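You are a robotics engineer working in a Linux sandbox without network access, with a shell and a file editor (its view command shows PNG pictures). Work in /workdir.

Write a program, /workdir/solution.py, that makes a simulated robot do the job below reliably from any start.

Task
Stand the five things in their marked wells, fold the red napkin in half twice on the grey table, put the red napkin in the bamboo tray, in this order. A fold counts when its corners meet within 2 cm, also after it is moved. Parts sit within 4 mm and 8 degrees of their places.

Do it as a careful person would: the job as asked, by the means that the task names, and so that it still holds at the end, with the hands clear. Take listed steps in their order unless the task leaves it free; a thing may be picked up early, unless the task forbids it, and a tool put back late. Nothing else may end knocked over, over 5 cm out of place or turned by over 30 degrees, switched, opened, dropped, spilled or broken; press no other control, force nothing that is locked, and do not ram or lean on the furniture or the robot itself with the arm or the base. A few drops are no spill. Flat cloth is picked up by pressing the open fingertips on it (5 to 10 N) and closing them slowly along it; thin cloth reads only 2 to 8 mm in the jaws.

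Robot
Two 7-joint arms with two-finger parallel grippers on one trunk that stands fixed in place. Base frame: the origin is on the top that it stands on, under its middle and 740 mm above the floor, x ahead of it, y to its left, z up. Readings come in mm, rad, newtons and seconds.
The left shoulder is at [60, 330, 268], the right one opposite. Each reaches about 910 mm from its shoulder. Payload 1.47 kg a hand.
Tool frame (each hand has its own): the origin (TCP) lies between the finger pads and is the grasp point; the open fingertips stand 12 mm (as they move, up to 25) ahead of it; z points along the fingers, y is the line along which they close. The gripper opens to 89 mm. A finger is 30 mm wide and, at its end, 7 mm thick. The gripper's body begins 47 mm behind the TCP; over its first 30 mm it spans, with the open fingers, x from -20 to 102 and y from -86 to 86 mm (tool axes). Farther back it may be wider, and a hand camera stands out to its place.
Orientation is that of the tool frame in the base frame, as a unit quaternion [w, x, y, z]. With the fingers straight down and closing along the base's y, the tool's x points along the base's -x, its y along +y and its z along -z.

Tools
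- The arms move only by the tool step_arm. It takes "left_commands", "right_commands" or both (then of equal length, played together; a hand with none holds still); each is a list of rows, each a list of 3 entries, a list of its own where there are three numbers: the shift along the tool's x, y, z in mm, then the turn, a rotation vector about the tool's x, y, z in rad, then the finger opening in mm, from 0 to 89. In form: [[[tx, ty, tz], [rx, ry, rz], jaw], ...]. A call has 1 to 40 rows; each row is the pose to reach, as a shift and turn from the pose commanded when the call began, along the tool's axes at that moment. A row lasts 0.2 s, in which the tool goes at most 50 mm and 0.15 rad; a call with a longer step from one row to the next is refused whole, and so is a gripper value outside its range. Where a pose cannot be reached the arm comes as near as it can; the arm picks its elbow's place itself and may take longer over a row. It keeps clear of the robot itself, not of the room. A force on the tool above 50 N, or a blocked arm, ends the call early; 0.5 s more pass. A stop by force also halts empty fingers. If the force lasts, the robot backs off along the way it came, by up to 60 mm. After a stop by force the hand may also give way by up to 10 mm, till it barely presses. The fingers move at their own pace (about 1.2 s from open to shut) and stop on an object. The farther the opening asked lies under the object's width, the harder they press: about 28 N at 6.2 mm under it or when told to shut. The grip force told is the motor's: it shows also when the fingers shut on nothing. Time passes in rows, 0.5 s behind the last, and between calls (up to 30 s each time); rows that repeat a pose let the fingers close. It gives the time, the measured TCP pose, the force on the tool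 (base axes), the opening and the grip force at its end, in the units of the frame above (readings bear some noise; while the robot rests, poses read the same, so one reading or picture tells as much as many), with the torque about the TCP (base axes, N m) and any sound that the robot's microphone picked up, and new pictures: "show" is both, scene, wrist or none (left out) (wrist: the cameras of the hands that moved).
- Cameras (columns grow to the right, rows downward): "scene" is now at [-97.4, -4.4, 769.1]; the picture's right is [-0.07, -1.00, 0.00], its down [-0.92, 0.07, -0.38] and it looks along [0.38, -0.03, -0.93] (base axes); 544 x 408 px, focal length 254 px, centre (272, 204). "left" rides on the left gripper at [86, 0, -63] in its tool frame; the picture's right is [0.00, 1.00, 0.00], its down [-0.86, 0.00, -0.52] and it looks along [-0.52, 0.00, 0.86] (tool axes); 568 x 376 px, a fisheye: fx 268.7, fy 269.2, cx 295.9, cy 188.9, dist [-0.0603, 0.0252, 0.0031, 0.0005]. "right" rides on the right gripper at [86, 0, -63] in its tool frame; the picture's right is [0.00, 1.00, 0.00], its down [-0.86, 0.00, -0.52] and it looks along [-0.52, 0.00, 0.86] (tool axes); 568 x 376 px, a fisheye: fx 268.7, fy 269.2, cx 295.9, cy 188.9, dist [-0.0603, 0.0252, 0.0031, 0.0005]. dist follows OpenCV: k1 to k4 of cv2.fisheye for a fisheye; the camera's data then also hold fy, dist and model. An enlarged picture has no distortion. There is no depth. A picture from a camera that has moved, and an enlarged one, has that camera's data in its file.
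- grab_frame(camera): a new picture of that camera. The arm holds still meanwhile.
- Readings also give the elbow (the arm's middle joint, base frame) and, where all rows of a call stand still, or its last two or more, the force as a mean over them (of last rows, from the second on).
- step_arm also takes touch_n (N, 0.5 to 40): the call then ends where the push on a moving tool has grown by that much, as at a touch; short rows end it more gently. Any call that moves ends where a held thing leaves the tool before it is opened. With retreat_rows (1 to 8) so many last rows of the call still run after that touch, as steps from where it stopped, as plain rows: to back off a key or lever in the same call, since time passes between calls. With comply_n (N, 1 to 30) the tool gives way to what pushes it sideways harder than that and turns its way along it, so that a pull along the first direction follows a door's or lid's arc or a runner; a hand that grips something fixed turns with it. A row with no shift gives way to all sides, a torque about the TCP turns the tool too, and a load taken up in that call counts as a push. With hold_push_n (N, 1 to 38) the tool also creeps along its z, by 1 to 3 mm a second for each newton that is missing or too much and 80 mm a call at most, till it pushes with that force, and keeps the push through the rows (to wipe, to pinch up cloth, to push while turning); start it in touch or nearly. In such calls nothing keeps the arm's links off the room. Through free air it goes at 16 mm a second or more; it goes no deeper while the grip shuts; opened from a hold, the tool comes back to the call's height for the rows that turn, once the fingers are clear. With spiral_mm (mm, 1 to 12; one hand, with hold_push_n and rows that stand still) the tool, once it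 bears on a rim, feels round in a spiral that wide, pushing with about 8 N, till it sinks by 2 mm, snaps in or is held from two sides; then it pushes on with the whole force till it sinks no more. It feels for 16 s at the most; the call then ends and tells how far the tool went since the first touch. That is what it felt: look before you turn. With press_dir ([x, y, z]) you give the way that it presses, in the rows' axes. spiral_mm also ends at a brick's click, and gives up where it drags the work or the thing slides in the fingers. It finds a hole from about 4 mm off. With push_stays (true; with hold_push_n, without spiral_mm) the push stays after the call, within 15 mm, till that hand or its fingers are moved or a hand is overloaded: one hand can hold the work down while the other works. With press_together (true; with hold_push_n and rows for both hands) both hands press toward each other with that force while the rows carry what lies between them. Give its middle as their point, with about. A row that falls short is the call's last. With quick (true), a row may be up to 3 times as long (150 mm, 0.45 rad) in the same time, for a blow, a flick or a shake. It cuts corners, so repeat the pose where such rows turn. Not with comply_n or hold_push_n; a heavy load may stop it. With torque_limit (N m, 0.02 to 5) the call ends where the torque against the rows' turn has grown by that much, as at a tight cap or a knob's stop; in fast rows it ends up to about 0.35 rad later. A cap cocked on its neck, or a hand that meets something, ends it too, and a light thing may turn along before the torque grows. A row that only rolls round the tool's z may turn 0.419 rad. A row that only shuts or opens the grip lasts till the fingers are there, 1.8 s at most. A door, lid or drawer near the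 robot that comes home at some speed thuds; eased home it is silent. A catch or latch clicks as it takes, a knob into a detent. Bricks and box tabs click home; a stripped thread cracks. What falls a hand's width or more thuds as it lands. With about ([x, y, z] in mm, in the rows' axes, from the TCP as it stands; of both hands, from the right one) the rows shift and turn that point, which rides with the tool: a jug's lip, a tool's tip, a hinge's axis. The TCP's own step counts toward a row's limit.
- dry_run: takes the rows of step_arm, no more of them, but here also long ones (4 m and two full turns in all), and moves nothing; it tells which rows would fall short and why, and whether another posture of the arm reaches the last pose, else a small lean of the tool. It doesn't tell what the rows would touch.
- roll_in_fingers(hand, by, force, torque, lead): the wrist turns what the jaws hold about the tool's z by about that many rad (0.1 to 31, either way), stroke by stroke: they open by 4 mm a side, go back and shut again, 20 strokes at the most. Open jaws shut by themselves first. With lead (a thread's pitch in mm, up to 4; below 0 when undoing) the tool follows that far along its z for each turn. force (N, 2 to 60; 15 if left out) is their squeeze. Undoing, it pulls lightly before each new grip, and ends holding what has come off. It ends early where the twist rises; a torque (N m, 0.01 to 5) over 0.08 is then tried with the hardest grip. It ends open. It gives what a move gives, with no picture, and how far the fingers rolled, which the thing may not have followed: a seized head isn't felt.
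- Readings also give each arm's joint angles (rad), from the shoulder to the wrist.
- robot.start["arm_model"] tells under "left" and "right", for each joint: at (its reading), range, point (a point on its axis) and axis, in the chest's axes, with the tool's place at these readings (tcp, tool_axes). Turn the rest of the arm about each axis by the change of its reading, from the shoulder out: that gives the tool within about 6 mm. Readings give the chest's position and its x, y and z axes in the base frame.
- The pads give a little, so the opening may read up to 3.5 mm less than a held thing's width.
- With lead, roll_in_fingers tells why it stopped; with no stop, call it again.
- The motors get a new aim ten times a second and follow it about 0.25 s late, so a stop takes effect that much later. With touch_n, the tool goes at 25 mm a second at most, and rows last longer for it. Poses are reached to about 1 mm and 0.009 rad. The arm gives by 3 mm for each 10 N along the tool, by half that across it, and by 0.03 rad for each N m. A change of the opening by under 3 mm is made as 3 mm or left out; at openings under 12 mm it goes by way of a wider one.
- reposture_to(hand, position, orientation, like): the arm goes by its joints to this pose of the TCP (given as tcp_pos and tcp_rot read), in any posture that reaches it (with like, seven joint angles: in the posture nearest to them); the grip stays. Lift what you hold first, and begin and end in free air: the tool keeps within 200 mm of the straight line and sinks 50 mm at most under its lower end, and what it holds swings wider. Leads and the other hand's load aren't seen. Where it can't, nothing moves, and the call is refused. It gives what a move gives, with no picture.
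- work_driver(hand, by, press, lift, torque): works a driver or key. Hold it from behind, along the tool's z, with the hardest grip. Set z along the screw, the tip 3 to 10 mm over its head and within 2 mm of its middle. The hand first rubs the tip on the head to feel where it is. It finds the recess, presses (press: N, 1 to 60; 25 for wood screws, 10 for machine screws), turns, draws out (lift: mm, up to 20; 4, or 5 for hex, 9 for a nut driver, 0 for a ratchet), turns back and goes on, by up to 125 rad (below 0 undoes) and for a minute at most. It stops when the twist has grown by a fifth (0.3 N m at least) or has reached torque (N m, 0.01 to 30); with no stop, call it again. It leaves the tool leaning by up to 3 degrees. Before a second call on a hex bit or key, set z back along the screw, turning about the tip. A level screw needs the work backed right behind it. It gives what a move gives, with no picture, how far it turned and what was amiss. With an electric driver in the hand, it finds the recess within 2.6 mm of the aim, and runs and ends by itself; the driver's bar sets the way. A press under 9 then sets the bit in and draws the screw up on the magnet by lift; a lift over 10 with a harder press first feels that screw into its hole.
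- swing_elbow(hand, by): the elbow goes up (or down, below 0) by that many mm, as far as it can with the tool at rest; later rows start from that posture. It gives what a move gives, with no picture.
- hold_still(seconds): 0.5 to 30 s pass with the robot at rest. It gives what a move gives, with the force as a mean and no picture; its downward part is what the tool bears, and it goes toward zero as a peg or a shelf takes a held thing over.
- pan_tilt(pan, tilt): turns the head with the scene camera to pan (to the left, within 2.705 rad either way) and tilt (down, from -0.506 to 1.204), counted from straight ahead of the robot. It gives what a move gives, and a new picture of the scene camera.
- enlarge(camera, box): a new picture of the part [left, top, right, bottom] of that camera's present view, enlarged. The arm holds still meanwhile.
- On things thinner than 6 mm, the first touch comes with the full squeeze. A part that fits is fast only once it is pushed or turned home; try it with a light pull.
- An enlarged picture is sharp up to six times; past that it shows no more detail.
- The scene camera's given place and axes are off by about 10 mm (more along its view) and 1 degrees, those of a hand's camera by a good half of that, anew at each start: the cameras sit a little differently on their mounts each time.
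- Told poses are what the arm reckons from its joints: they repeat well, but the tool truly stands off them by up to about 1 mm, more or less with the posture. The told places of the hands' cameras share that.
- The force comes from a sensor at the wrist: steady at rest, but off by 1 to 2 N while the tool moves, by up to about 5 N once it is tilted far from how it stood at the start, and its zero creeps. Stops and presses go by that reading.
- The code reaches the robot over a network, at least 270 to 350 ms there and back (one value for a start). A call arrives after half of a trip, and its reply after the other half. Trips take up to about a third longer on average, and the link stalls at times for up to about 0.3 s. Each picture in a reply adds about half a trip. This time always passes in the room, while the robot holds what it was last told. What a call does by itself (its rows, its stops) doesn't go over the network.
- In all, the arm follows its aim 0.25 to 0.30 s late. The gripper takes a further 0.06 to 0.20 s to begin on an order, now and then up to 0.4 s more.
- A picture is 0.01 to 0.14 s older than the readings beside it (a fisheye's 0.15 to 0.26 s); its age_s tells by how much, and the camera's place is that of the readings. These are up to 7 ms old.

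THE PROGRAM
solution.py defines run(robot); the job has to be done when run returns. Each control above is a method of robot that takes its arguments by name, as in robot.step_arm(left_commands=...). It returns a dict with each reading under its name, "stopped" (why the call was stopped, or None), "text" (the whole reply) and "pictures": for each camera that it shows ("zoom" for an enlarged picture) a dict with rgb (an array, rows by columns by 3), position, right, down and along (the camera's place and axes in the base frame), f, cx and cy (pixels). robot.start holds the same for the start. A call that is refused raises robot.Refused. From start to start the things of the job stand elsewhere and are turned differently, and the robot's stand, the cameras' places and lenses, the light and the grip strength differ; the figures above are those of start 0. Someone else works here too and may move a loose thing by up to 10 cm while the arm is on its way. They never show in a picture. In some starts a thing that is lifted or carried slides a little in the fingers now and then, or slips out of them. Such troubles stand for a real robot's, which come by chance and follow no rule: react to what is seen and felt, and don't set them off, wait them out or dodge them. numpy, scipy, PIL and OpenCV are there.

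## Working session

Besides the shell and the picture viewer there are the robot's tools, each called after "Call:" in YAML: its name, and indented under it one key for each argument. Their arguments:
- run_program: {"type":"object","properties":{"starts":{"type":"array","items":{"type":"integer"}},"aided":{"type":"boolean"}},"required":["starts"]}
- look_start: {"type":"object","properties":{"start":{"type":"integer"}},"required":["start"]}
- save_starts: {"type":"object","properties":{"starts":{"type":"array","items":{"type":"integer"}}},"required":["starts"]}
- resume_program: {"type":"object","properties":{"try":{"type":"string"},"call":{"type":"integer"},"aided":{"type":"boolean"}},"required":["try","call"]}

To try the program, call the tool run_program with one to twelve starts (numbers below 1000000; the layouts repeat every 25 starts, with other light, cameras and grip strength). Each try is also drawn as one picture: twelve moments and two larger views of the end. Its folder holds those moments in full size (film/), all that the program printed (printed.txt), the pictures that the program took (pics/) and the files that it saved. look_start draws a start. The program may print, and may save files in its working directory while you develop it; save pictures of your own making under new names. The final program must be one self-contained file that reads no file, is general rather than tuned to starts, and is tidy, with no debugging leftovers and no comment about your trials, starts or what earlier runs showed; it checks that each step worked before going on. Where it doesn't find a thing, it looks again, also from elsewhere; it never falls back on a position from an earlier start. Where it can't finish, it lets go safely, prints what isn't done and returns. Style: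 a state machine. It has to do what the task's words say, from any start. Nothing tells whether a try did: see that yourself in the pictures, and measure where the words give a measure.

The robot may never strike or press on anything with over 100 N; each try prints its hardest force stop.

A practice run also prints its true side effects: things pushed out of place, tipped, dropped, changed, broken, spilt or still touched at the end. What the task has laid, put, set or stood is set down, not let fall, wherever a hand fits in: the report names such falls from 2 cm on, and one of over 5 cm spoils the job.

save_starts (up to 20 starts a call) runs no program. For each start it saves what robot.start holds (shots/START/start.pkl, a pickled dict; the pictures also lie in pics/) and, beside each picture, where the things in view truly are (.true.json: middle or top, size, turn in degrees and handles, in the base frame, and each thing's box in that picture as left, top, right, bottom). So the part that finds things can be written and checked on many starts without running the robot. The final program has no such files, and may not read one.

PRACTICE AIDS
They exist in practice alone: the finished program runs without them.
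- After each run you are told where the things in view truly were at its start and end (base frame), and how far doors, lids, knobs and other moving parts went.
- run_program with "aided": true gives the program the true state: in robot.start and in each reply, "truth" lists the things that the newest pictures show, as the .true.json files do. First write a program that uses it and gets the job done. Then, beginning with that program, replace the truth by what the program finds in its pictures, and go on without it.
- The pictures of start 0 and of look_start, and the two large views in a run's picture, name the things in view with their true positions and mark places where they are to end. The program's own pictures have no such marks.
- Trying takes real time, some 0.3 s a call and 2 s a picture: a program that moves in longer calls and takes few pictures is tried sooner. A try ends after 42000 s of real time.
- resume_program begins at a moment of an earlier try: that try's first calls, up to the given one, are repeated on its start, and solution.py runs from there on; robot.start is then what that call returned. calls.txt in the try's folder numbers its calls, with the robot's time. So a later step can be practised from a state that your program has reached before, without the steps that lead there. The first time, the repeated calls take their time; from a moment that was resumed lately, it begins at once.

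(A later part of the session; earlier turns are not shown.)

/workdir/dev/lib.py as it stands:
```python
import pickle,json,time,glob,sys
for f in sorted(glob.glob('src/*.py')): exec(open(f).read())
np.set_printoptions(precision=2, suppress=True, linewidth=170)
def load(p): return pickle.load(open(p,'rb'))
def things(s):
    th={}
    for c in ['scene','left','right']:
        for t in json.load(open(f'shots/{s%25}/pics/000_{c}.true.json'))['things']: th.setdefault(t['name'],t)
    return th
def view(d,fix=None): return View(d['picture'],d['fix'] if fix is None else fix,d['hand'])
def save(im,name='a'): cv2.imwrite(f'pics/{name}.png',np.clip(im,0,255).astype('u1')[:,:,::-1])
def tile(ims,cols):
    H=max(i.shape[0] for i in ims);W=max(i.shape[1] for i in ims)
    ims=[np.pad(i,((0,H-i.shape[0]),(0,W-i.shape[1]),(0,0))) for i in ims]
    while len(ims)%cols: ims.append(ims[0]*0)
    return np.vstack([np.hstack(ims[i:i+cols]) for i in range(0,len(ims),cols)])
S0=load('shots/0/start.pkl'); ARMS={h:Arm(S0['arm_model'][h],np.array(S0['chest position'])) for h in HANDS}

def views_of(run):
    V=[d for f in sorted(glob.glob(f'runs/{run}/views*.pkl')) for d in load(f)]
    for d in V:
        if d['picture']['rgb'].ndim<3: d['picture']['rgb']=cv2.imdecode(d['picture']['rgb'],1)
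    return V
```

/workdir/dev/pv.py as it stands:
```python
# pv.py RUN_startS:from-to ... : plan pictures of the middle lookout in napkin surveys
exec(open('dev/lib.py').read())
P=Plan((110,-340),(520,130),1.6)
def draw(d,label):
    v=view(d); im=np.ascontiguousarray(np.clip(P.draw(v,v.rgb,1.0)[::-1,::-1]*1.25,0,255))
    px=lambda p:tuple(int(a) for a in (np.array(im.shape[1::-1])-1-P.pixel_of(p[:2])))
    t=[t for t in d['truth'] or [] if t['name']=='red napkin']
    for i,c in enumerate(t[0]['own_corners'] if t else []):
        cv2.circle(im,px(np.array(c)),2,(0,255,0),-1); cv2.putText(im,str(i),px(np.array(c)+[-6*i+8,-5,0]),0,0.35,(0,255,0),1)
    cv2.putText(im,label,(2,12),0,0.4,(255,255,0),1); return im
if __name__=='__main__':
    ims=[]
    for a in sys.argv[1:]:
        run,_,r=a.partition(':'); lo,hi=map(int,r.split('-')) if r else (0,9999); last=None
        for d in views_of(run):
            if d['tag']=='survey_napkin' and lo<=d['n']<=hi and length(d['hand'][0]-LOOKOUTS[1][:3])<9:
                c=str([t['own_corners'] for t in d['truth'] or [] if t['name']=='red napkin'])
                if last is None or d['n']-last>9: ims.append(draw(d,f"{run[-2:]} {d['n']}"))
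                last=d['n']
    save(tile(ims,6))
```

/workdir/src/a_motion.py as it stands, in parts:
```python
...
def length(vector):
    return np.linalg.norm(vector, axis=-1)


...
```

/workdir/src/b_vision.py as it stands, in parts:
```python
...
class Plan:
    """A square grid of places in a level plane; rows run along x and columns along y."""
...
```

View /workdir/pics/a.png

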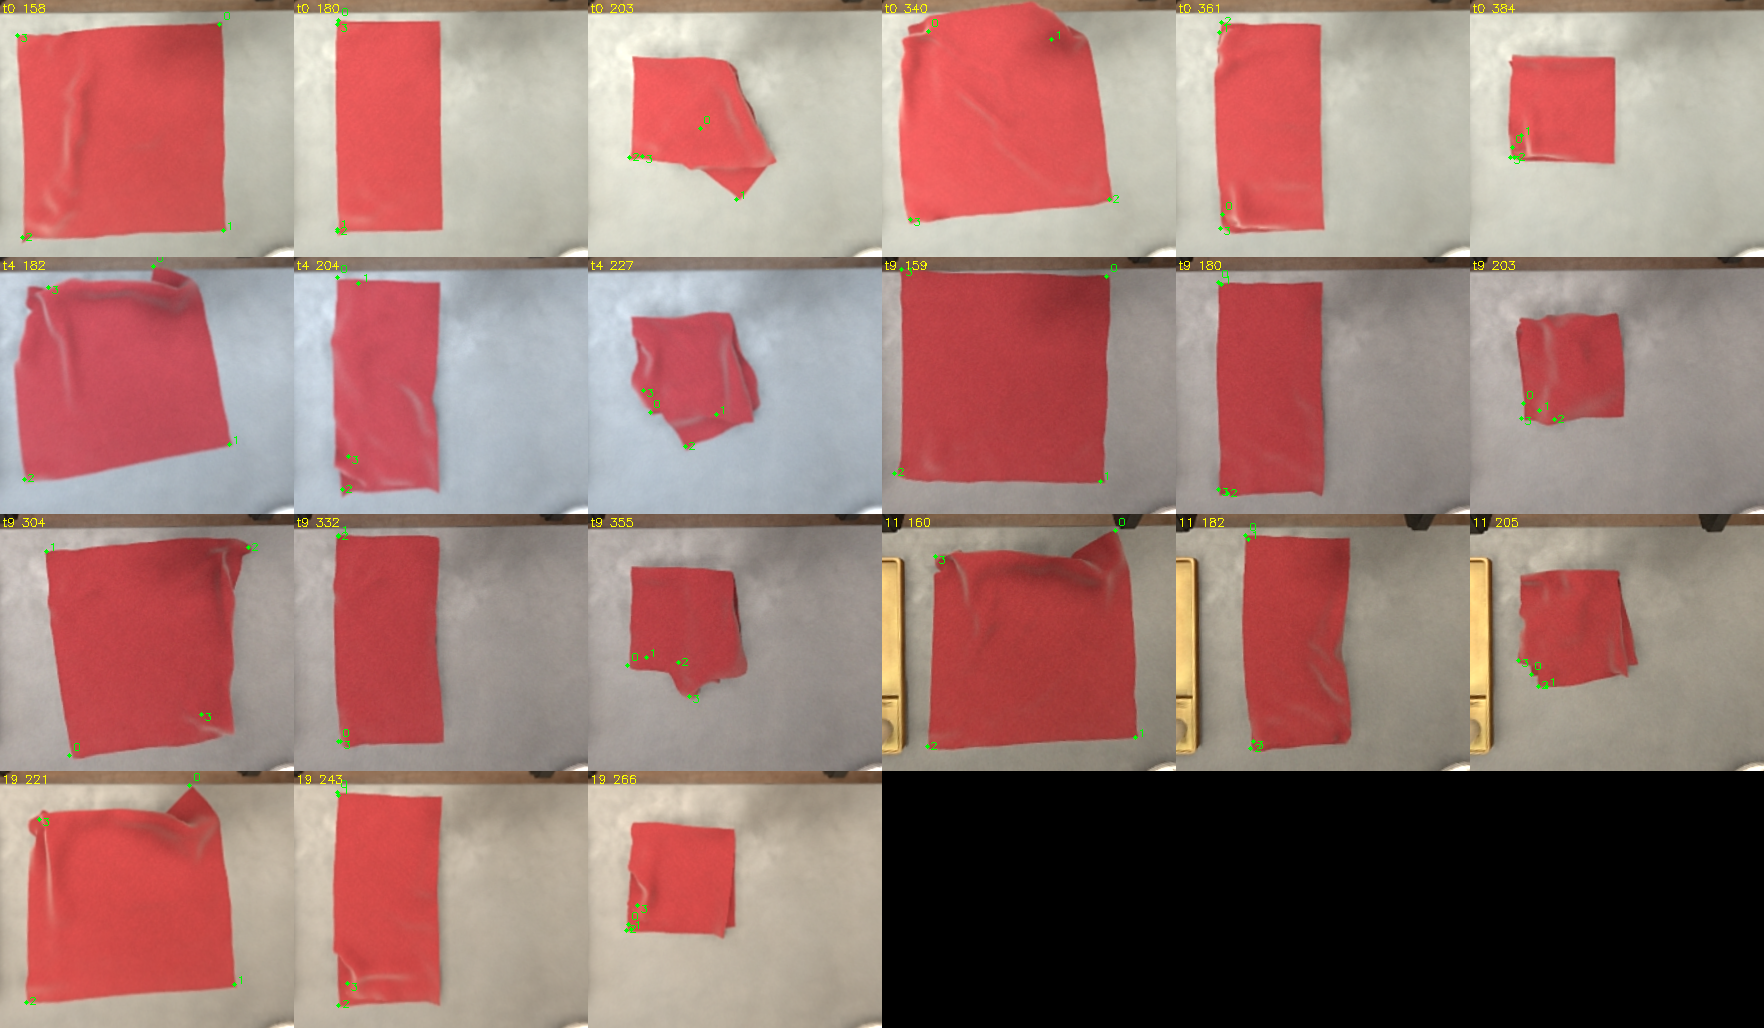

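```bash
cd /workdir && sed -i 's/1.6)$/2.1)/; s/tile(ims,6)/tile(ims,8)/' dev/pv.py && python3 dev/pv.py 041_start0:230-335 041_start4:130-180 041_start13:140-200 041_start14:130-310 041_start9:225-300 041_start9:380-420 041_start11:235-400 && awk '$1>=181 && $1<=198' runs/041_start0/calls.log | cut -c1-215 | grep -v "^ "
```

```text
181 reposture_to {'hand': 'right', 'position': [318.5276512477195, -89.37834097493243, 169.81686527497487]} real 1433 t=373.9 |r [318.5, -89.2, 169.6] F[0.1, 0.0, -0.1] gap 88.8 gf 0.0 None
182 step_arm {'right_commands': 1} real 1437 t=375.7 |r [318.5, -89.2, 169.3] F[0.0, 0.0, -0.2] gap 32.0 gf 0.1 None
183 reposture_to {'hand': 'left', 'position': [316.6451502360063, 45.163341731887726, 169.88834390639877]} real 1451 t=381.7 |l [316.6, 45.1, 170.1] F[0.1, -0.7, -0.2] gap 26.0 gf 0.0 None
184 step_arm {'left_commands': 1} real 1454 t=383.1 |l [316.7, 45.4, 170.1] F[0.3, -0.8, 0.1] gap 32.0 gf 0.1 None
185 dry_run {'left_commands': 13, 'right_commands': 13} real 1456
186 hold_still {'seconds': 0.5} real 1459 t=384.8  None
187 grab_frame {'camera': 'right'} real 1461
188 step_arm {'right_commands': 5} real 1466 t=387.3 |r [318.5, -88.5, 33.0] F[0.0, 0.2, -0.2] gap 46.0 gf 0.2 None
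189 step_arm {'right_commands': 17, 'hold_push_n': 8.0} real 1531 t=393.4 |r [319.9, -87.5, 26.4] F[0.4, -1.0, 8.4] gap 2.0 gf 28.4 None
190 step_arm {'right_commands': 1} real 1544 t=394.4 |r [317.8, -89.7, 36.7] F[0.2, 0.0, -0.3] gap 2.0 gf 27.7 None
191 step_arm {'right_commands': 1} real 1557 t=395.5 |r [318.6, -89.5, 51.5] F[0.1, 0.1, -0.4] gap 2.0 gf 28.0 None
192 step_arm {'left_commands': 5} real 1584 t=397.4 |l [316.9, 45.5, 33.0] F[0.5, -0.8, 0.1] gap 46.0 gf 0.0 None
193 step_arm {'left_commands': 17, 'hold_push_n': 8.0} real 1730 t=407.6 |l [318.9, 44.0, 26.7] F[0.8, 0.0, 7.8] gap 2.4 gf 4.7 None
194 step_arm {'left_commands': 1} real 1742 t=408.7 |l [316.8, 46.0, 35.4] F[0.4, -0.7, 0.2] gap 2.4 gf 4.4 None
195 step_arm {'left_commands': 12, 'right_commands': 12} real 1781 t=412.4 |l [229.6, 39.6, 198.1] F[0.4, 0.0, 0.1] gap 2.4 gf 3.9 |r [230.8, -89.1, 198.3] F[0.0, 0.1, 0.0] gap 2.0 gf 28.2 None
196 step_arm {'left_commands': 14, 'right_commands': 14} real 1816 t=416.1 |l [425.3, 39.8, 38.1] F[0.1, -0.7, 0.1] gap 2.4 gf 4.2 |r [425.6, -89.3, 36.4] F[0.0, 0.1, 0.1] gap 2.0 gf 27.6 None
197 step_arm {'left_commands': 1, 'right_commands': 1} real 1829 t=417.7 |l [424.9, 39.8, 37.9] F[0.2, -0.5, 0.3] gap 26.4 gf 0.0 |r [425.2, -90.1, 36.7] F[0.0, 0.1, 0.1] gap 26.0 gf 0.0 None
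198 step_arm {'left_commands': 7, 'right_commands': 7} real 1840 t=420.1 |l [446.6, 38.6, 171.7] F[0.3, -0.4, -0.1] gap 26.4 gf 0.1 |r [447.7, -89.8, 170.0] F[-0.1, 0.0, -0.2] gap 26.0 gf 0.1 None
```

View /workdir/pics/a.png

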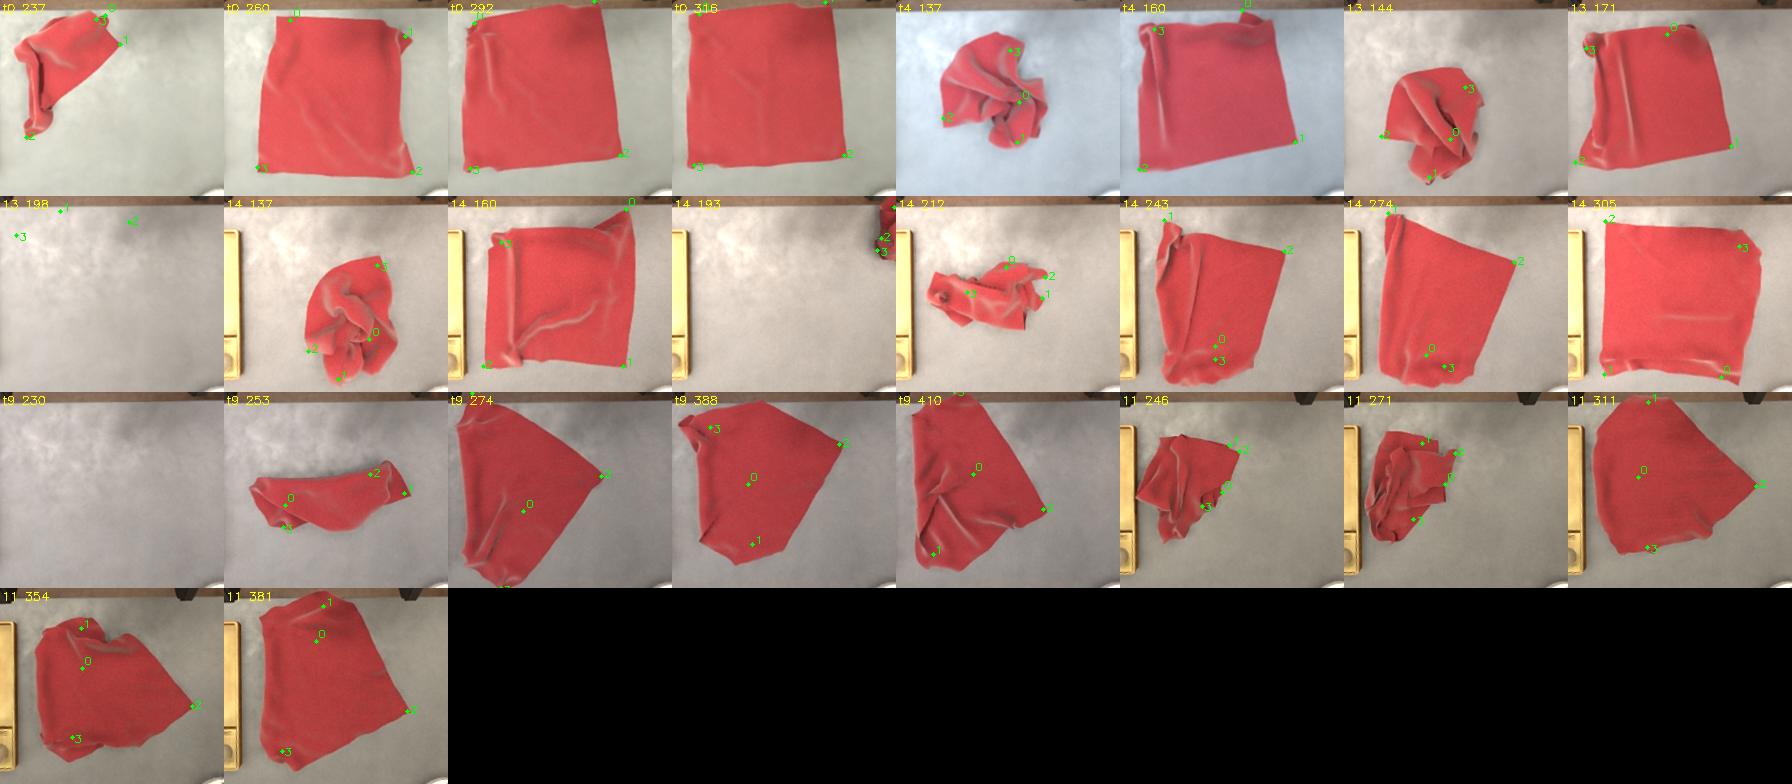

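```bash
cd /workdir && cat > dev/zv.py <<'EOF'
# zv.py run:n:corner ... : magnified plan crops round a true corner, from the views near call n
exec(open('dev/lib.py').read())
ims=[];C={}
for a in sys.argv[1:]:
    run,n,k=a.split(':'); V=C.setdefault(run,None) or views_of(run); C[run]=V
    ds=[d for d in V if abs(d['n']-int(n))<=4 and d['tag']=='survey_napkin']
    c=np.array([t for t in ds[0]['truth'] if t['name']=='red napkin'][0]['own_corners'])
    d=min(ds,key=lambda d:length(view(d).place-c[int(k)])); v=view(d)
    P=Plan(c[int(k),:2]-55,c[int(k),:2]+55,0.42); im=P.draw(v,v.rgb,3.)[::-1,::-1]
    g=im[...,1]; red=im[...,0]>1.5*g; im=np.clip(im*1.2+(red*(g-np.median(g[red]))*2.5)[...,None],0,255); im=np.ascontiguousarray(im)
    cv2.circle(im,(131,131),2,(0,255,0),-1); cv2.putText(im,a[4:]+f' z{c[int(k),2]:.0f}',(2,12),0,0.45,(255,255,0),1); ims.append(im)
save(tile(ims,6))
EOF
python3 dev/zv.py 041_start19:221:3 041_start19:243:3 041_start4:160:3 041_start4:182:3 041_start4:204:3 041_start11:160:3 041_start0:260:0 041_start0:292:0 041_start0:316:0 041_start0:340:0 041_start0:361:0 041_start0:292:3
```

```text
(no output)
```

View /workdir/pics/a.png

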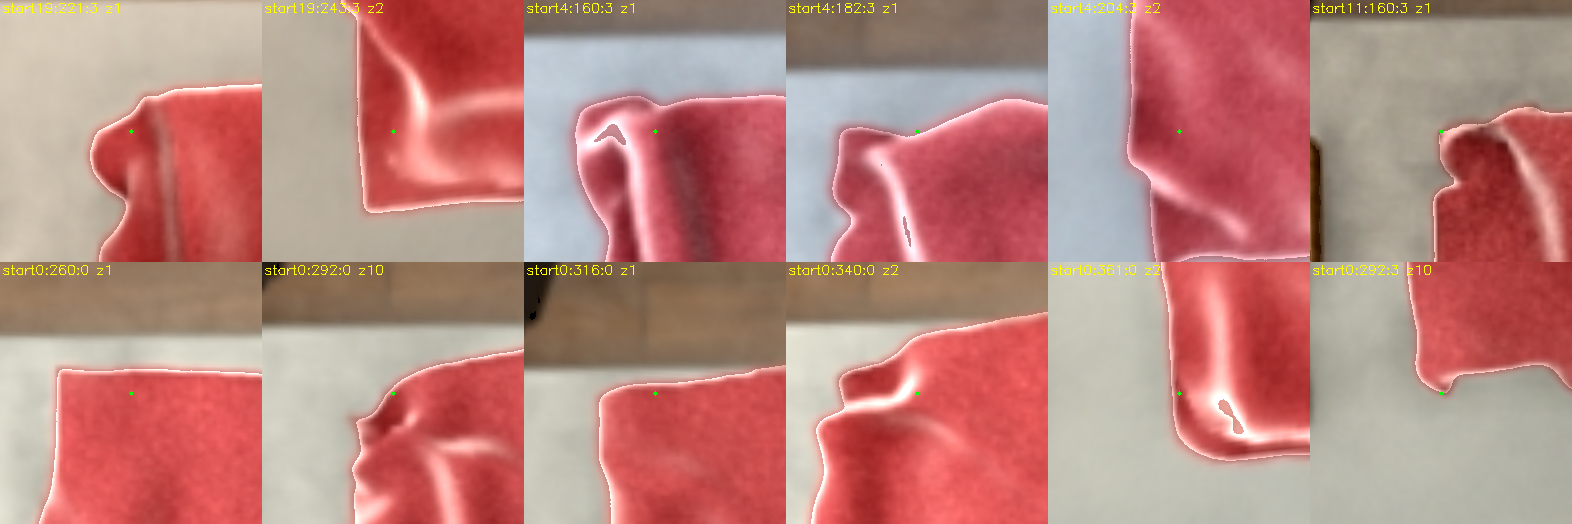

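```bash
cd /workdir; ls; ls dev src; wc -l src/*; cat build.py; cat src/a_motion.py
```

```text
build.py
dev
pics
runs
shots
solution.py
src
start0
tab.py
dev:
base.py
c1.py
e1.py
e2.py
e3.py
e4.py
e5.py
e6.py
e7.py
fix.py
fixed.py
hands.py
k1.py
k2.py
k3.py
k4.py
kin.py
lib.py
log.py
m.py
mont.py
outl.pkl
p1.py
pv.py
q.py
queue.txt
show.sh
src_old
src_old2
sum.py
t1.py
t10.py
t11.py
t12.py
t13.py
t14.py
t2.py
t3.py
t4.py
t5.py
t6.py
t7.py
t8.py
t9.py
trace.py
v1.py
whole.py
zv.py

src:
a_motion.py
b_vision.py
c_things.py
d_cloth.py
e_hands.py
f_job.py
  401 src/a_motion.py
  226 src/b_vision.py
  146 src/c_things.py
  157 src/d_cloth.py
  213 src/e_hands.py
  362 src/f_job.py
 1505 total
"""build.py [dev tail files...]: concatenates src/*.py (and dev tails) into solution.py"""
import sys,glob
text=''.join(open(f).read() for f in sorted(glob.glob('src/*.py')))
for f in sys.argv[1:]: text+='\n\n'+open(f).read()
open('solution.py','w').write(text); compile(text,'solution.py','exec'); print(len(text.split('\n')),'lines')
from collections import Counter
from dataclasses import dataclass, replace
from functools import lru_cache
from itertools import combinations, islice, permutations, product

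import cv2
import numpy as np
from scipy.optimize import least_squares
from scipy.spatial.transform import Rotation

PI = np.pi
HANDS = ("left", "right")
UP = np.array([0.0, 0.0, 1.0])

# Lengths are in mm and angles in rad, in the base frame. A hand's pose is the array
# [x, y, z, heading, pitch, roll]: heading is the way its camera side faces. A positive pitch
# swings the fingers from straight down toward that way, a positive roll to the left of it.

WALL_X = -115.0         # no part of an arm's axis goes farther back than this
FOOT_ROOM = 74.0        # the hand stays this far from the axis of an arm's foot
FINGERTIP = 23.5        # nearly shut fingertips stand this far ahead of the TCP
GIVE = 0.3              # of an arm along its tool, for each newton
HOVER = 170.0           # at this height a hand is clear of all that stands on the table
LEFT_PARK = np.array([0, -0.1, -0.8, 2.0, 0, 1.3, -2.0])    # joint angles, clear of the tray


class Trouble(Exception):
    """A step did not work out."""


# ---------------------------------------------------------------- geometry

def unit(angle):
    return np.array([np.cos(angle), np.sin(angle)])


def angle_of(vector):
    return float(np.arctan2(vector[1], vector[0]))


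def wrap(angle):
    return (angle + PI) % (2 * PI) - PI


def length(vector):
    return np.linalg.norm(vector, axis=-1)


def turned(points, angle):
    """Plane points turned about the origin."""
    c, s = np.cos(angle), np.sin(angle)
    return np.asarray(points) @ np.array([[c, s], [-s, c]])


def at_height(points, z):
    points = np.asarray(points, float)
    return np.concatenate([points, np.zeros(points.shape[:-1] + (1,)) + z], axis=-1)


def ring(count):
    return unit(np.arange(count) * 2 * PI / count).T


def matrix_of(rotvec):
    return cv2.Rodrigues(np.asarray(rotvec, float))[0]


def rotvec_of(matrix):
    return Rotation.from_matrix(matrix).as_rotvec()


def pose_of(xy, z, heading, pitch=0.0, roll=0.0):
    return np.array([xy[0], xy[1], z, heading, pitch, roll], float)


def axes_of(pose):
    """The tool's axes as the columns of a matrix."""
    (c, s), (cp, sp), (cr, sr) = unit(pose[3:]).T
    pitched = np.array([[cp * c, s, sp * c], [cp * s, -c, sp * s], [sp, 0.0, -cp]])
    return pitched @ [[1, 0, 0], [0, cr, -sr], [0, sr, cr]]


def raised(pose, by):
    return pose + [0, 0, by, 0, 0, 0]


def hovering(pose):
    return raised(pose, max(0.0, HOVER - pose[2]))


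def shifted(pose, by):
    return pose + [by[0], by[1], 0, 0, 0, 0]


def steps_between(start, goal, stride, turn=0.14):
    """Poses from after start up to goal, at most stride and turn apart."""
    change = goal - start
    count = int(np.ceil(max(length(change[:3]) / stride, length(change[3:]) / turn, 1)))
    return [start + change * (i + 1) / count for i in range(count)]


@lru_cache
def hand_points(opening):
    """Points all over the fingers, knuckles and the body's near end, in the tool frame."""
    half = opening / 2
    parts = [((-15, 15), (half, half + 8), (6, FINGERTIP)),
             ((-15, 15), (half, half + 13), (-20, 5)),
             ((-15, 15), (half, half + 20), (-33, -20)),
             ((-15, 15), (half, half + 32), (-47, -34)),
             ((-20, 20), (0, max(half + 42, 60)), (-77, -47)),
             ((-42, 42), (0, 55), (-140, -80))]
    points = []
    for part in parts:
        lines = [np.linspace(a, b, int(np.ceil((b - a) / 11)) + 1) for a, b in part]
        points.append(np.stack(np.meshgrid(*lines), -1).reshape(-1, 3))
    points = np.vstack(points)
    return np.vstack([points, points * [1, -1, 1]])


def paced(starts, goals, stride):
    """Straight tracks of equal length that bring each hand through its goals, all in step."""
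    tracks = {hand: [starts[hand]] for hand in goals}
    for stage in zip(*goals.values()):
        count = max(len(steps_between(track[-1], goal, stride)) for track, goal in zip(tracks.values(), stage))
        for track, goal in zip(tracks.values(), stage):
            track += list(np.linspace(track[-1], goal, count + 1)[1:])
    return {hand: track[1:] for hand, track in tracks.items()}


# ---------------------------------------------------------------- arms

HAND_BALLS = np.array([[0, 0, 0, 25], [0, 28, -55, 32], [0, -28, -55, 32], [70, 0, -65, 36],
                       [0, 0, -110, 48], [0, 0, -180, 48]])     # middle and radius, in the tool frame


def room_between(one, other):
    """The least room between two sets of balls."""
    return (length(one[:, None, :3] - other[:, :3]) - one[:, 3:] - other[:, 3]).min()


class Arm:
    """Kinematics of one arm, to foresee where its joints and its elbow will go."""

    def __init__(self, model, chest):
        self.zero = np.array(model["at"])
        self.low, self.high = np.array(model["range"]).T
        self.points = np.array(model["point"]) + chest
        self.axes = np.array(model["axis"]) / length(model["axis"])[:, None]
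        self.tcp = np.array(model["tcp"]) + chest
        self.tool = np.array(model["tool_axes"]).T
        self.foot = self.points[0, :2]

    def forward(self, joints):
        """The TCP, the tool's axes, and a point and the direction of each joint's axis."""
        turn, shift = np.eye(3), np.zeros(3)
        points, axes = np.empty((7, 3)), np.empty((7, 3))
        for i in range(7):
            points[i], axes[i] = turn @ self.points[i] + shift, turn @ self.axes[i]
            step = matrix_of(axes[i] * (joints[i] - self.zero[i]))
            turn, shift = step @ turn, step @ (shift - points[i]) + points[i]
        return turn @ self.tcp + shift, turn @ self.tool, points, axes

    def solve(self, pose, joints, free=np.ones(7), rounds=10):
        """Joint angles for the pose by least change of the free joints, or None."""
        want, usable = axes_of(pose), free
        for _ in range(rounds):
            tcp, tool, points, axes = self.forward(joints)
            error = np.r_[(pose[:3] - tcp) / 300, cv2.Rodrigues(want @ tool.T)[0].ravel()]
            if np.abs(error).max() < 2e-3:
                return joints
            jacobian = np.vstack([np.cross(axes, tcp - points).T / 300, axes.T]) * usable
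            change = jacobian.T @ np.linalg.solve(jacobian @ jacobian.T + 1e-4 * np.eye(6), error)
            wanted = joints + change / max(1.0, 2 * np.abs(change).max())
            joints = np.clip(wanted, self.low + 0.05, self.high - 0.05)
            usable = usable * (joints == wanted)
        return None

    def is_sound(self, joints):
        """Whether there is such a posture and its elbow is off the wall."""
        return joints is not None and self.forward(joints)[2][2:5, 0].min() > WALL_X

    def posture(self, pose):
        """Joint angles for the pose with the elbow as straight up as it can be, or None."""
        wrist = pose[:3] - 247 * axes_of(pose)[:, 2]
        bearing, side = angle_of(wrist[:2] - self.foot), np.sign(self.axes[0, 2])
        seed = np.array([side * bearing, 0, 0, 2.0, 0, 1.1, side * wrap(bearing - pose[3])])
        joints = self.solve(pose, seed, np.array([1, 1, 0, 1, 1, 1, 1]), 30)
        joints = self.solve(pose, seed, rounds=30) if joints is None else joints
        return joints if self.is_sound(joints) else None

    def follow(self, joints, poses):
        """Joint angles after the poses are followed in turn; None if that is unsound."""
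        for pose in poses:
            joints = self.solve(pose, joints)
            if not self.is_sound(joints):
                return None
        return joints

    def meets_wall(self, joints, poses):
        """Whether following the poses would swing the elbow back toward the wall."""
        limit = min(WALL_X - 20, self.forward(joints)[2][2:5, 0].min() - 5)
        for pose in poses:
            joints = self.solve(pose, joints)
            if joints is None or self.forward(joints)[2][2:5, 0].min() < limit:
                return joints is not None
        return False

    def foot_room(self, pose, opening):
        """How near the hand comes to the axis of its own arm's foot."""
        return length((hand_points(opening) @ axes_of(pose).T + pose[:3])[:, :2] - self.foot).min()

    def balls(self, joints):
        """Balls that fill the arm and its hand, as rows of middle and radius."""
        tcp, tool, points, _ = self.forward(joints)
        links = [np.linspace(points[a], points[b], 6) for a, b in ((1, 3), (3, 5))]
        column = np.linspace(at_height(self.foot, 0), points[1], 5)
        return np.vstack([np.c_[np.vstack([column, *links]), np.full(17, 48)],
                          np.c_[HAND_BALLS[:, :3] @ tool.T + tcp, HAND_BALLS[:, 3]]])

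    def elbow_lean(self, joints):
        """How far the elbow stands beside the upright plane through shoulder and wrist."""
        points = self.forward(joints)[2][:, :2] - self.foot
        return abs(turned(points[3], -angle_of(points[4]))[1])


class Rig:
    """The robot's controls in terms of poses in the base frame."""

    def __init__(self, robot):
        self.robot = robot
        self.reading = robot.start
        chest = np.array(robot.start["chest position"])
        self.arms = {hand: Arm(robot.start["arm_model"][hand], chest) for hand in HANDS}
        self.jaw = {hand: min(89.0, self.gap(hand)) for hand in HANDS}
        self.aim = {hand: self.measured(hand) for hand in HANDS}
        self.fix = {camera: np.zeros(6) for camera in HANDS + ("scene",)}

    def gap(self, hand):
        return float(self.reading[hand + "_finger_gap"])

    def force(self, hand):
        return np.array(self.reading[hand + "_force"], float)

    def joints(self, hand):
        return np.array(self.reading[hand + "_joint angles"], float)

    def measured(self, hand):
        w, x, y, z = self.reading[hand + "_tcp_rot"]
        return (np.array(self.reading[hand + "_tcp_pos"], float),
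                Rotation.from_quat([x, y, z, w]).as_matrix())

    def pose(self, hand):
        """The pose last commanded."""
        place, axes = self.aim[hand]
        return np.r_[place, angle_of(axes[:, 0]), np.arcsin(axes[2, 0]), np.arctan2(-axes[2, 1], -axes[2, 2])]

    def rows(self, hand, poses, jaws):
        place, axes = self.aim[hand]
        return [[(axes.T @ (pose[:3] - place)).tolist(),
                 rotvec_of(axes.T @ axes_of(pose)).tolist(), float(jaw)]
                for pose, jaw in zip(poses, jaws)]

    def play(self, tracks, jaws=None, **options):
        """Plays a list of poses for each hand, together. Returns why it stopped, or None.

        jaws gives a hand one opening, or one for each pose.
        """
        if any(self.arms[hand].meets_wall(self.joints(hand), poses) for hand, poses in tracks.items()):
            return "an elbow would meet the wall"
        count = max(len(poses) for poses in tracks.values())
        jaws = {hand: np.zeros(count) + (jaws or {}).get(hand, self.jaw[hand]) for hand in tracks}
        first = 0
        while first < count:
            last = min(count, first + 40)
            while max(abs(poses[last - 1][3] - poses[first][3]) for poses in tracks.values()) > 2.7:
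                last -= 1
            commands = {hand + "_commands": self.rows(hand, poses[first:last], jaws[hand][first:last])
                        for hand, poses in tracks.items()}
            self.reading = self.robot.step_arm(**commands, **options)
            stopped = self.reading["stopped"]
            for hand, poses in tracks.items():
                self.jaw[hand] = float(jaws[hand][last - 1])
                self.aim[hand] = poses[last - 1][:3].copy(), axes_of(poses[last - 1])
                if "hold_push_n" in options and not stopped:
                    self.aim[hand][0][2] = self.measured(hand)[0][2] - GIVE * self.force(hand)[2]
                elif stopped or self.lag(hand) > 6:
                    self.aim[hand] = self.measured(hand)
            if stopped:
                return stopped
            first = last
        return None

    def lag(self, hand):
        return float(length(self.measured(hand)[0] - self.aim[hand][0]))

    def lines(self, goals, stride=45.0):
        """Tracks in straight lines through each hand's goals, turning the short way to the first."""
        starts = {hand: self.pose(hand) for hand in goals}
        for hand, start in starts.items():
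            start[3] = goals[hand][0][3] + wrap(start[3] - goals[hand][0][3])
        return paced(starts, goals, stride)

    def move(self, goals, stride=45.0, jaw=None):
        """Moves the hands in straight lines through their goals, and checks that they arrive."""
        stopped = self.play(self.lines(goals, stride), None if jaw is None else dict.fromkeys(goals, jaw))
        if stopped or any(length(self.measured(hand)[0] - poses[-1][:3]) > 6 for hand, poses in goals.items()):
            raise Trouble(stopped or "a hand fell short of its goal")

    def feel(self, goals, stride, force):
        """Moves the hands slowly toward their goals. Returns whether they met something."""
        return bool(self.play(self.lines(goals, stride), touch_n=force))

    def set_jaws(self, hands, opening):
        self.play({hand: [self.pose(hand)] for hand in hands}, dict.fromkeys(hands, opening))

    def reaches(self, goals):
        """Whether the robot itself finds each hand's goals in reach, taken in turn."""
        commands = {hand + "_commands": self.rows(hand, poses, [self.jaw[hand]] * len(poses))
                    for hand, poses in goals.items()}
        return "short" not in self.robot.dry_run(**commands)["text"]

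    def room_along(self, goals, obstacles):
        """The least room between the arms while the hands go through their goals.

        It is below zero where an arm cannot follow, or meets one of the balls given as obstacles.
        """
        tracks = paced({hand: poses[0] for hand, poses in goals.items()}, goals, 70)
        joints = {hand: self.arms[hand].posture(poses[0]) for hand, poses in goals.items()}
        room = np.inf
        for stage in zip(*tracks.values()):
            for hand, pose in zip(tracks, stage):
                if joints[hand] is not None:
                    joints[hand] = self.arms[hand].follow(joints[hand], [pose])
                if joints[hand] is None:
                    return -np.inf
            arms = [self.arms[hand].balls(joints[hand]) for hand in joints]
            room = min([room] + [room_between(*pair) for pair in combinations(arms, 2)])
            if room < 0 or room_between(np.vstack(arms), obstacles) < 0:
                return -np.inf
        return room

    def repose(self, hand, joints):
        """Brings an arm into a posture by its joints, through free air."""
        place, axes = self.arms[hand].forward(joints)[:2]
        x, y, z, w = Rotation.from_matrix(axes).as_quat()
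        try:
            self.reading = self.robot.reposture_to(hand=hand, position=place.tolist(),
                                                   orientation=[w, x, y, z], like=joints.tolist())
        except self.robot.Refused as refusal:
            raise Trouble(f"the {hand} arm cannot change its posture: {refusal}")
        self.aim[hand] = place, axes
        if self.reading["stopped"] or self.lag(hand) > 6:
            self.aim[hand] = self.measured(hand)
            raise Trouble(f"the {hand} arm did not arrive")

    def park_left(self):
        if np.abs(self.joints("left") - LEFT_PARK).max() > 0.3:
            self.repose("left", LEFT_PARK)

    def route(self, hand, goal):
        """A straight way to the goal that keeps the arm sound and its elbow up, or None."""
        arm, poses = self.arms[hand], self.lines({hand: [goal]})[hand]
        joints = arm.follow(self.joints(hand), poses)
        return poses if joints is not None and arm.elbow_lean(joints) < 90 else None

    def travel(self, hand, goal, jaw=None):
        """Takes an empty hand to a pose in free air: straight if it can, else by its joints."""
        poses = self.route(hand, goal)
        if poses is None or self.play({hand: poses}, None if jaw is None else {hand: jaw}) \
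                or length(self.measured(hand)[0] - goal[:3]) > 6:
            joints = self.arms[hand].posture(goal)
            if joints is None:
                raise Trouble(f"the {hand} hand cannot reach its goal")
            self.repose(hand, joints)
            if jaw is not None and abs(jaw - self.gap(hand)) > 2:
                self.set_jaws([hand], jaw)

    def look(self, camera, around=None):
        """A new picture at rest: the whole view, or enlarged so that it just holds the points."""
        self.reading = self.robot.hold_still(seconds=0.5)
        if around is None:
            picture = self.robot.grab_frame(camera=camera)["pictures"][camera]
        else:
            whole = self.foreseen(camera)
            pixels = whole.project(np.asarray(around, float))
            size = np.array(whole.rgb.shape[1::-1])
            box = np.r_[np.clip(pixels.min(0), 0, size - 20), np.clip(pixels.max(0) + 1, 20, size)]
            picture = self.robot.enlarge(camera=camera, box=[int(v) for v in box])["pictures"]["zoom"]
        return View(picture, self.fix[camera], self.hand_of(camera))

    def hand_of(self, camera):
        return (*self.measured(camera), self.gap(camera)) if camera in HANDS else None

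    def foreseen(self, camera):
        """The camera's view from where it is now, with the picture taken at the start."""
        picture = dict(self.robot.start["pictures"][camera])
        if camera in HANDS:
            place, axes = self.measured(camera)
            picture["position"] = place + axes @ CAMERA_PLACE
            picture["right"], picture["down"], picture["along"] = CAMERA_AXES @ axes.T
        return View(picture, self.fix[camera])
```

```bash
cd /workdir; cat src/e_hands.py
```

```text
# ---------------------------------------------------------------- handling cloth

OVER_CLOTH = 33.0       # the TCP's height just before the fingertips touch
PINCH_OPENING = 32.0
PINCH_FORCE = 8.0
STRIP_X = 318.0         # the middle of the strip along y on which the napkin is spread

ASIDE = pose_of((400, -480), 300, PI)  # where the right hand waits
SHOULDERS = {"left": (60, 330, 268), "right": (60, -330, 268)}

# A stage is a dict with a pose for each hand that takes part in a move.


def goals_of(*stages):
    return {hand: [stage[hand] for stage in stages] for hand in stages[0]}


def middle_of(stage):
    return np.mean([pose[:2] for pose in stage.values()], axis=0)


def span_of(stage):
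    """From the right hand to the left one; zero if only one takes part."""
    poses = list(stage.values())
    return poses[0][:2] - poses[-1][:2]


def widened(stage, apart):
    """The stage with the hands that far apart."""
    middle, scale = middle_of(stage), apart / max(length(span_of(stage)), 1.0)
    return {hand: shifted(pose, (pose[:2] - middle) * (scale - 1)) for hand, pose in stage.items()}


@dataclass
class Course:
    """How hanging cloth is laid out: the hands drag it along way, sinking, until they are at end."""
    end: np.ndarray
    way: float
    drop: float         # how far the cloth hangs below the fingertips
    heading: float      # of the hands, or the opposite of it
    lean: float = 0.0   # of the fingers toward the trailing cloth, at the end
    floor: float = 0.0
    drag: float = 45.0  # of the cloth's lower edge, so that it does not curl under

    def leaning(self, hand, xy, z, heading, lean=0.0):
        """A hand's pose; near to or far from its shoulder it leans more, which eases the reach."""
        reach = np.r_[xy + 247 * np.sin(lean) * unit(self.way), z + 247 * np.cos(lean)] - SHOULDERS[hand]
        excess = max(0.0, length(reach) - 600) + min(0.0, length(reach[:2]) - min(210 + z / 2, 310))
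        swing = excess / 230 * unit(angle_of(reach)) - lean * unit(self.way)
        return pose_of(xy, z, heading, *turned(swing, -heading))

    def lifting(self, pinches, apart):
        """Stages from the pinches up, and round until the cloth hangs across the course's start."""
        middle, start = middle_of(pinches), self.end - (self.drop + self.drag) * unit(self.way)
        turn = 0.0
        if len(pinches) == 2:
            across = PI / 4 + (self.way + PI / 4) % PI
            turn = across - PI / 2 - wrap(angle_of(span_of(pinches)) - PI / 2)
        top, stages = self.floor + self.drop + 48, []
        for share, rise in ((0, 0.2), (0, 0.5), (0.08, 0.8), (0.3, 1), (0.65, 1), (1, 1)):
            stages.append({hand: self.leaning(
                hand, middle + share * (start - middle) + turned(pose[:2] - middle, share * turn),
                pose[2] + rise * (top - pose[2]),
                pose[3] + share * (turn + wrap(2 * (self.heading - pose[3] - turn)) / 2))
                for hand, pose in widened(pinches, apart).items()})
        return stages

    def laying(self, hanging):
        """Stages from hanging, down and along, so that the cloth trails behind the hands."""
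        drop, drag, run = self.drop, self.drag, self.drop + self.drag
        return [{hand: self.leaning(hand, pose[:2] + ahead * unit(self.way), self.floor + z, pose[3],
                                    self.lean * ahead / run) for hand, pose in hanging.items()}
                for ahead, z in ((0, drop + 48), (0.45 * drag, drop + 24), (drag + 25, drop - 5),
                                 (run - 25, 55), (run, 37))]


@dataclass
class Handling:
    """A plan for pinching the cloth, lifting it and laying it out anew."""
    pinches: dict
    course: Course
    apart: float        # the hands, while they lift
    widest: float       # and at the most, when they have pulled the cloth taut

    def stages(self):
        lifting = self.course.lifting(self.pinches, self.apart)
        return [{hand: hovering(pose) for hand, pose in self.pinches.items()}, self.pinches,
                *lifting, *self.course.laying(widened(lifting[-1], self.widest))]

    def turned_hands(self):
        """The same plan for each way round that the hands can be."""
        for turns in product((0, PI), repeat=len(self.pinches)):
            yield replace(self, pinches={hand: pose + [0, 0, 0, turn, 0, 0]
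                                         for (hand, pose), turn in zip(self.pinches.items(), turns)})


def roomiest(rig, plans, obstacles):
    """Those ways to carry out the plans that the arms can follow, the roomiest first."""
    plans = [way for plan in plans for way in plan.turned_hands()]
    rooms = [rig.room_along(goals_of(*plan.stages()), obstacles) for plan in plans]
    return [plans[i] for i in np.argsort(rooms)[::-1] if rooms[i] > 5]


def corner_pinch(tip, side):
    """A pinch at a tip that closes along the edge that leaves it (side 1) or comes to it (-1)."""
    along = tip.edges[side]
    inward = along + side * PI / 2
    return pose_of(tip.place + 23 * unit(along) + 14 * unit(inward), OVER_CLOTH, inward)


def spreading(pinches, side, limit):
    """Lays the cloth along the strip, toward side of y, and keeps it short of y = limit."""
    end = limit - (25 if side > 0 else 345)
    course = Course(np.array([STRIP_X, end]), side * PI / 2, SIDE - 30, PI / 2)
    return Handling(pinches, course, min(length(span_of(pinches)) - 20, 215), SIDE - 50)


def spreadings(first, second, limit):
    """Plans for spreading the cloth, same face up, by two tips in their order on the outline."""
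    one, other = corner_pinch(first, 1), corner_pinch(second, -1)
    return [spreading({"left": one, "right": other}, -1, limit),
            spreading({"left": other, "right": one}, 1, limit)]


def draggings(pinch, limit):
    """Plans for drawing the cloth out along the strip with one hand."""
    course = Course(np.array([STRIP_X, limit - 25]), PI / 2, SIDE + 40, PI / 2)
    return [Handling({hand: pinch}, course, 0.0, 0.0) for hand in HANDS]


def halvings(ends, end, way, **course):
    """Plans for lifting the cloth by the line between two places on its edges, so that it hangs doubled."""
    along = angle_of(ends[1] - ends[0])
    poses = [pose_of(end + side * 16 * unit(along), OVER_CLOTH, along) for end, side in zip(ends, (1, -1))]
    apart = length(poses[0][:2] - poses[1][:2]) - 5
    course = Course(np.array(end), way, SIDE / 2 - 16, way + PI / 2, 0.5, **course)
    return [Handling(dict(zip(HANDS, order)), course, apart, apart) for order in (poses, poses[::-1])]


def take_up_position(rig, plans):
    """Brings the hands over the pinches of the first plan that the robot can carry out."""
    for plan in islice(plans, 10):
        stages = plan.stages()
        try:
            rig.park_left()
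            rig.travel("right", stages[0].get("right", ASIDE), PINCH_OPENING)
            if "left" in stages[0]:
                rig.travel("left", stages[0]["left"], PINCH_OPENING)
        except Trouble:
            continue
        if rig.reaches(goals_of(*stages)):
            return plan
    raise Trouble("there is no way to take hold of the napkin")


def pinch_cloth(rig, pinches, opening, drift):
    """Presses the open fingertips on the cloth and shuts them along it, while the hands drift."""
    rig.move(goals_of({hand: raised(pose, 25) for hand, pose in pinches.items()}, pinches), 35, opening)
    openings = np.r_[[opening] * 7, np.linspace(opening, 0, int(opening / 5) + 1)[1:], 0]
    rig.play({hand: [shifted(rig.pose(hand), np.multiply(drift, 1 - now / opening)) for now in openings]
              for hand in pinches}, dict.fromkeys(pinches, openings), hold_push_n=PINCH_FORCE)
    rig.play({hand: [raised(rig.pose(hand), 14)] for hand in pinches})
    rig.aim.update({hand: rig.measured(hand) for hand in pinches})


def holds_cloth(rig, hand):
    return 0.8 < rig.gap(hand) < 16


def take_hold(rig, pinches, opening, drift=(0, 0)):
    """Pinches the cloth; a hand that comes up empty tries again, more widely."""
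    for wider in (0, 8, 18):
        pinch_cloth(rig, pinches, opening + wider, drift)
        pinches = {hand: pose for hand, pose in pinches.items() if not holds_cloth(rig, hand)}
        if not pinches:
            return
    raise Trouble("the napkin does not come up in the fingers")


def carry_cloth(rig, stages, stride):
    rig.move(goals_of(*stages), stride)
    for hand in stages[0]:
        if not holds_cloth(rig, hand):
            raise Trouble(f"the {hand} hand does not hold the napkin")


def smooth_out(rig, hands):
    """Undoes corner pinches: the fingers open pressed on the cloth, the outer one drawing the corner out."""
    stage = {hand: rig.pose(hand) for hand in hands}
    apart = length(span_of(stage))
    openings = np.r_[np.zeros(7), np.linspace(0, 36, 10), 36]
    stages = [widened(stage, apart + opening * 1.1) for opening in openings]
    rig.play(goals_of(*stages), dict.fromkeys(hands, openings), hold_push_n=4)


def lift_off(rig, hands, aside=(0, 0)):
    poses = {hand: shifted(rig.pose(hand), aside) for hand in hands}
    stages = [{hand: raised(pose, 12) for hand, pose in poses.items()},
              *({hand: pose_of(pose, z, pose[3]) for hand, pose in poses.items()} for z in (100, HOVER))]
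    if rig.play(rig.lines(goals_of(*stages), 35)):
        rig.move(goals_of(*stages[1:]), 35)


def lay_doubled(rig, plan, aside):
    """Lifts the pinched line, lays the doubled cloth out and brushes the fold flat in leaving."""
    stages = plan.course.lifting({hand: pose_of(rig.pose(hand), OVER_CLOTH + 15, pose[3])
                                  for hand, pose in plan.pinches.items()}, plan.apart)
    carry_cloth(rig, stages, 25)
    carry_cloth(rig, plan.course.laying(stages[-1]), 25)
    rig.set_jaws(HANDS, 26)
    lift_off(rig, HANDS, aside * unit(plan.course.way))
```

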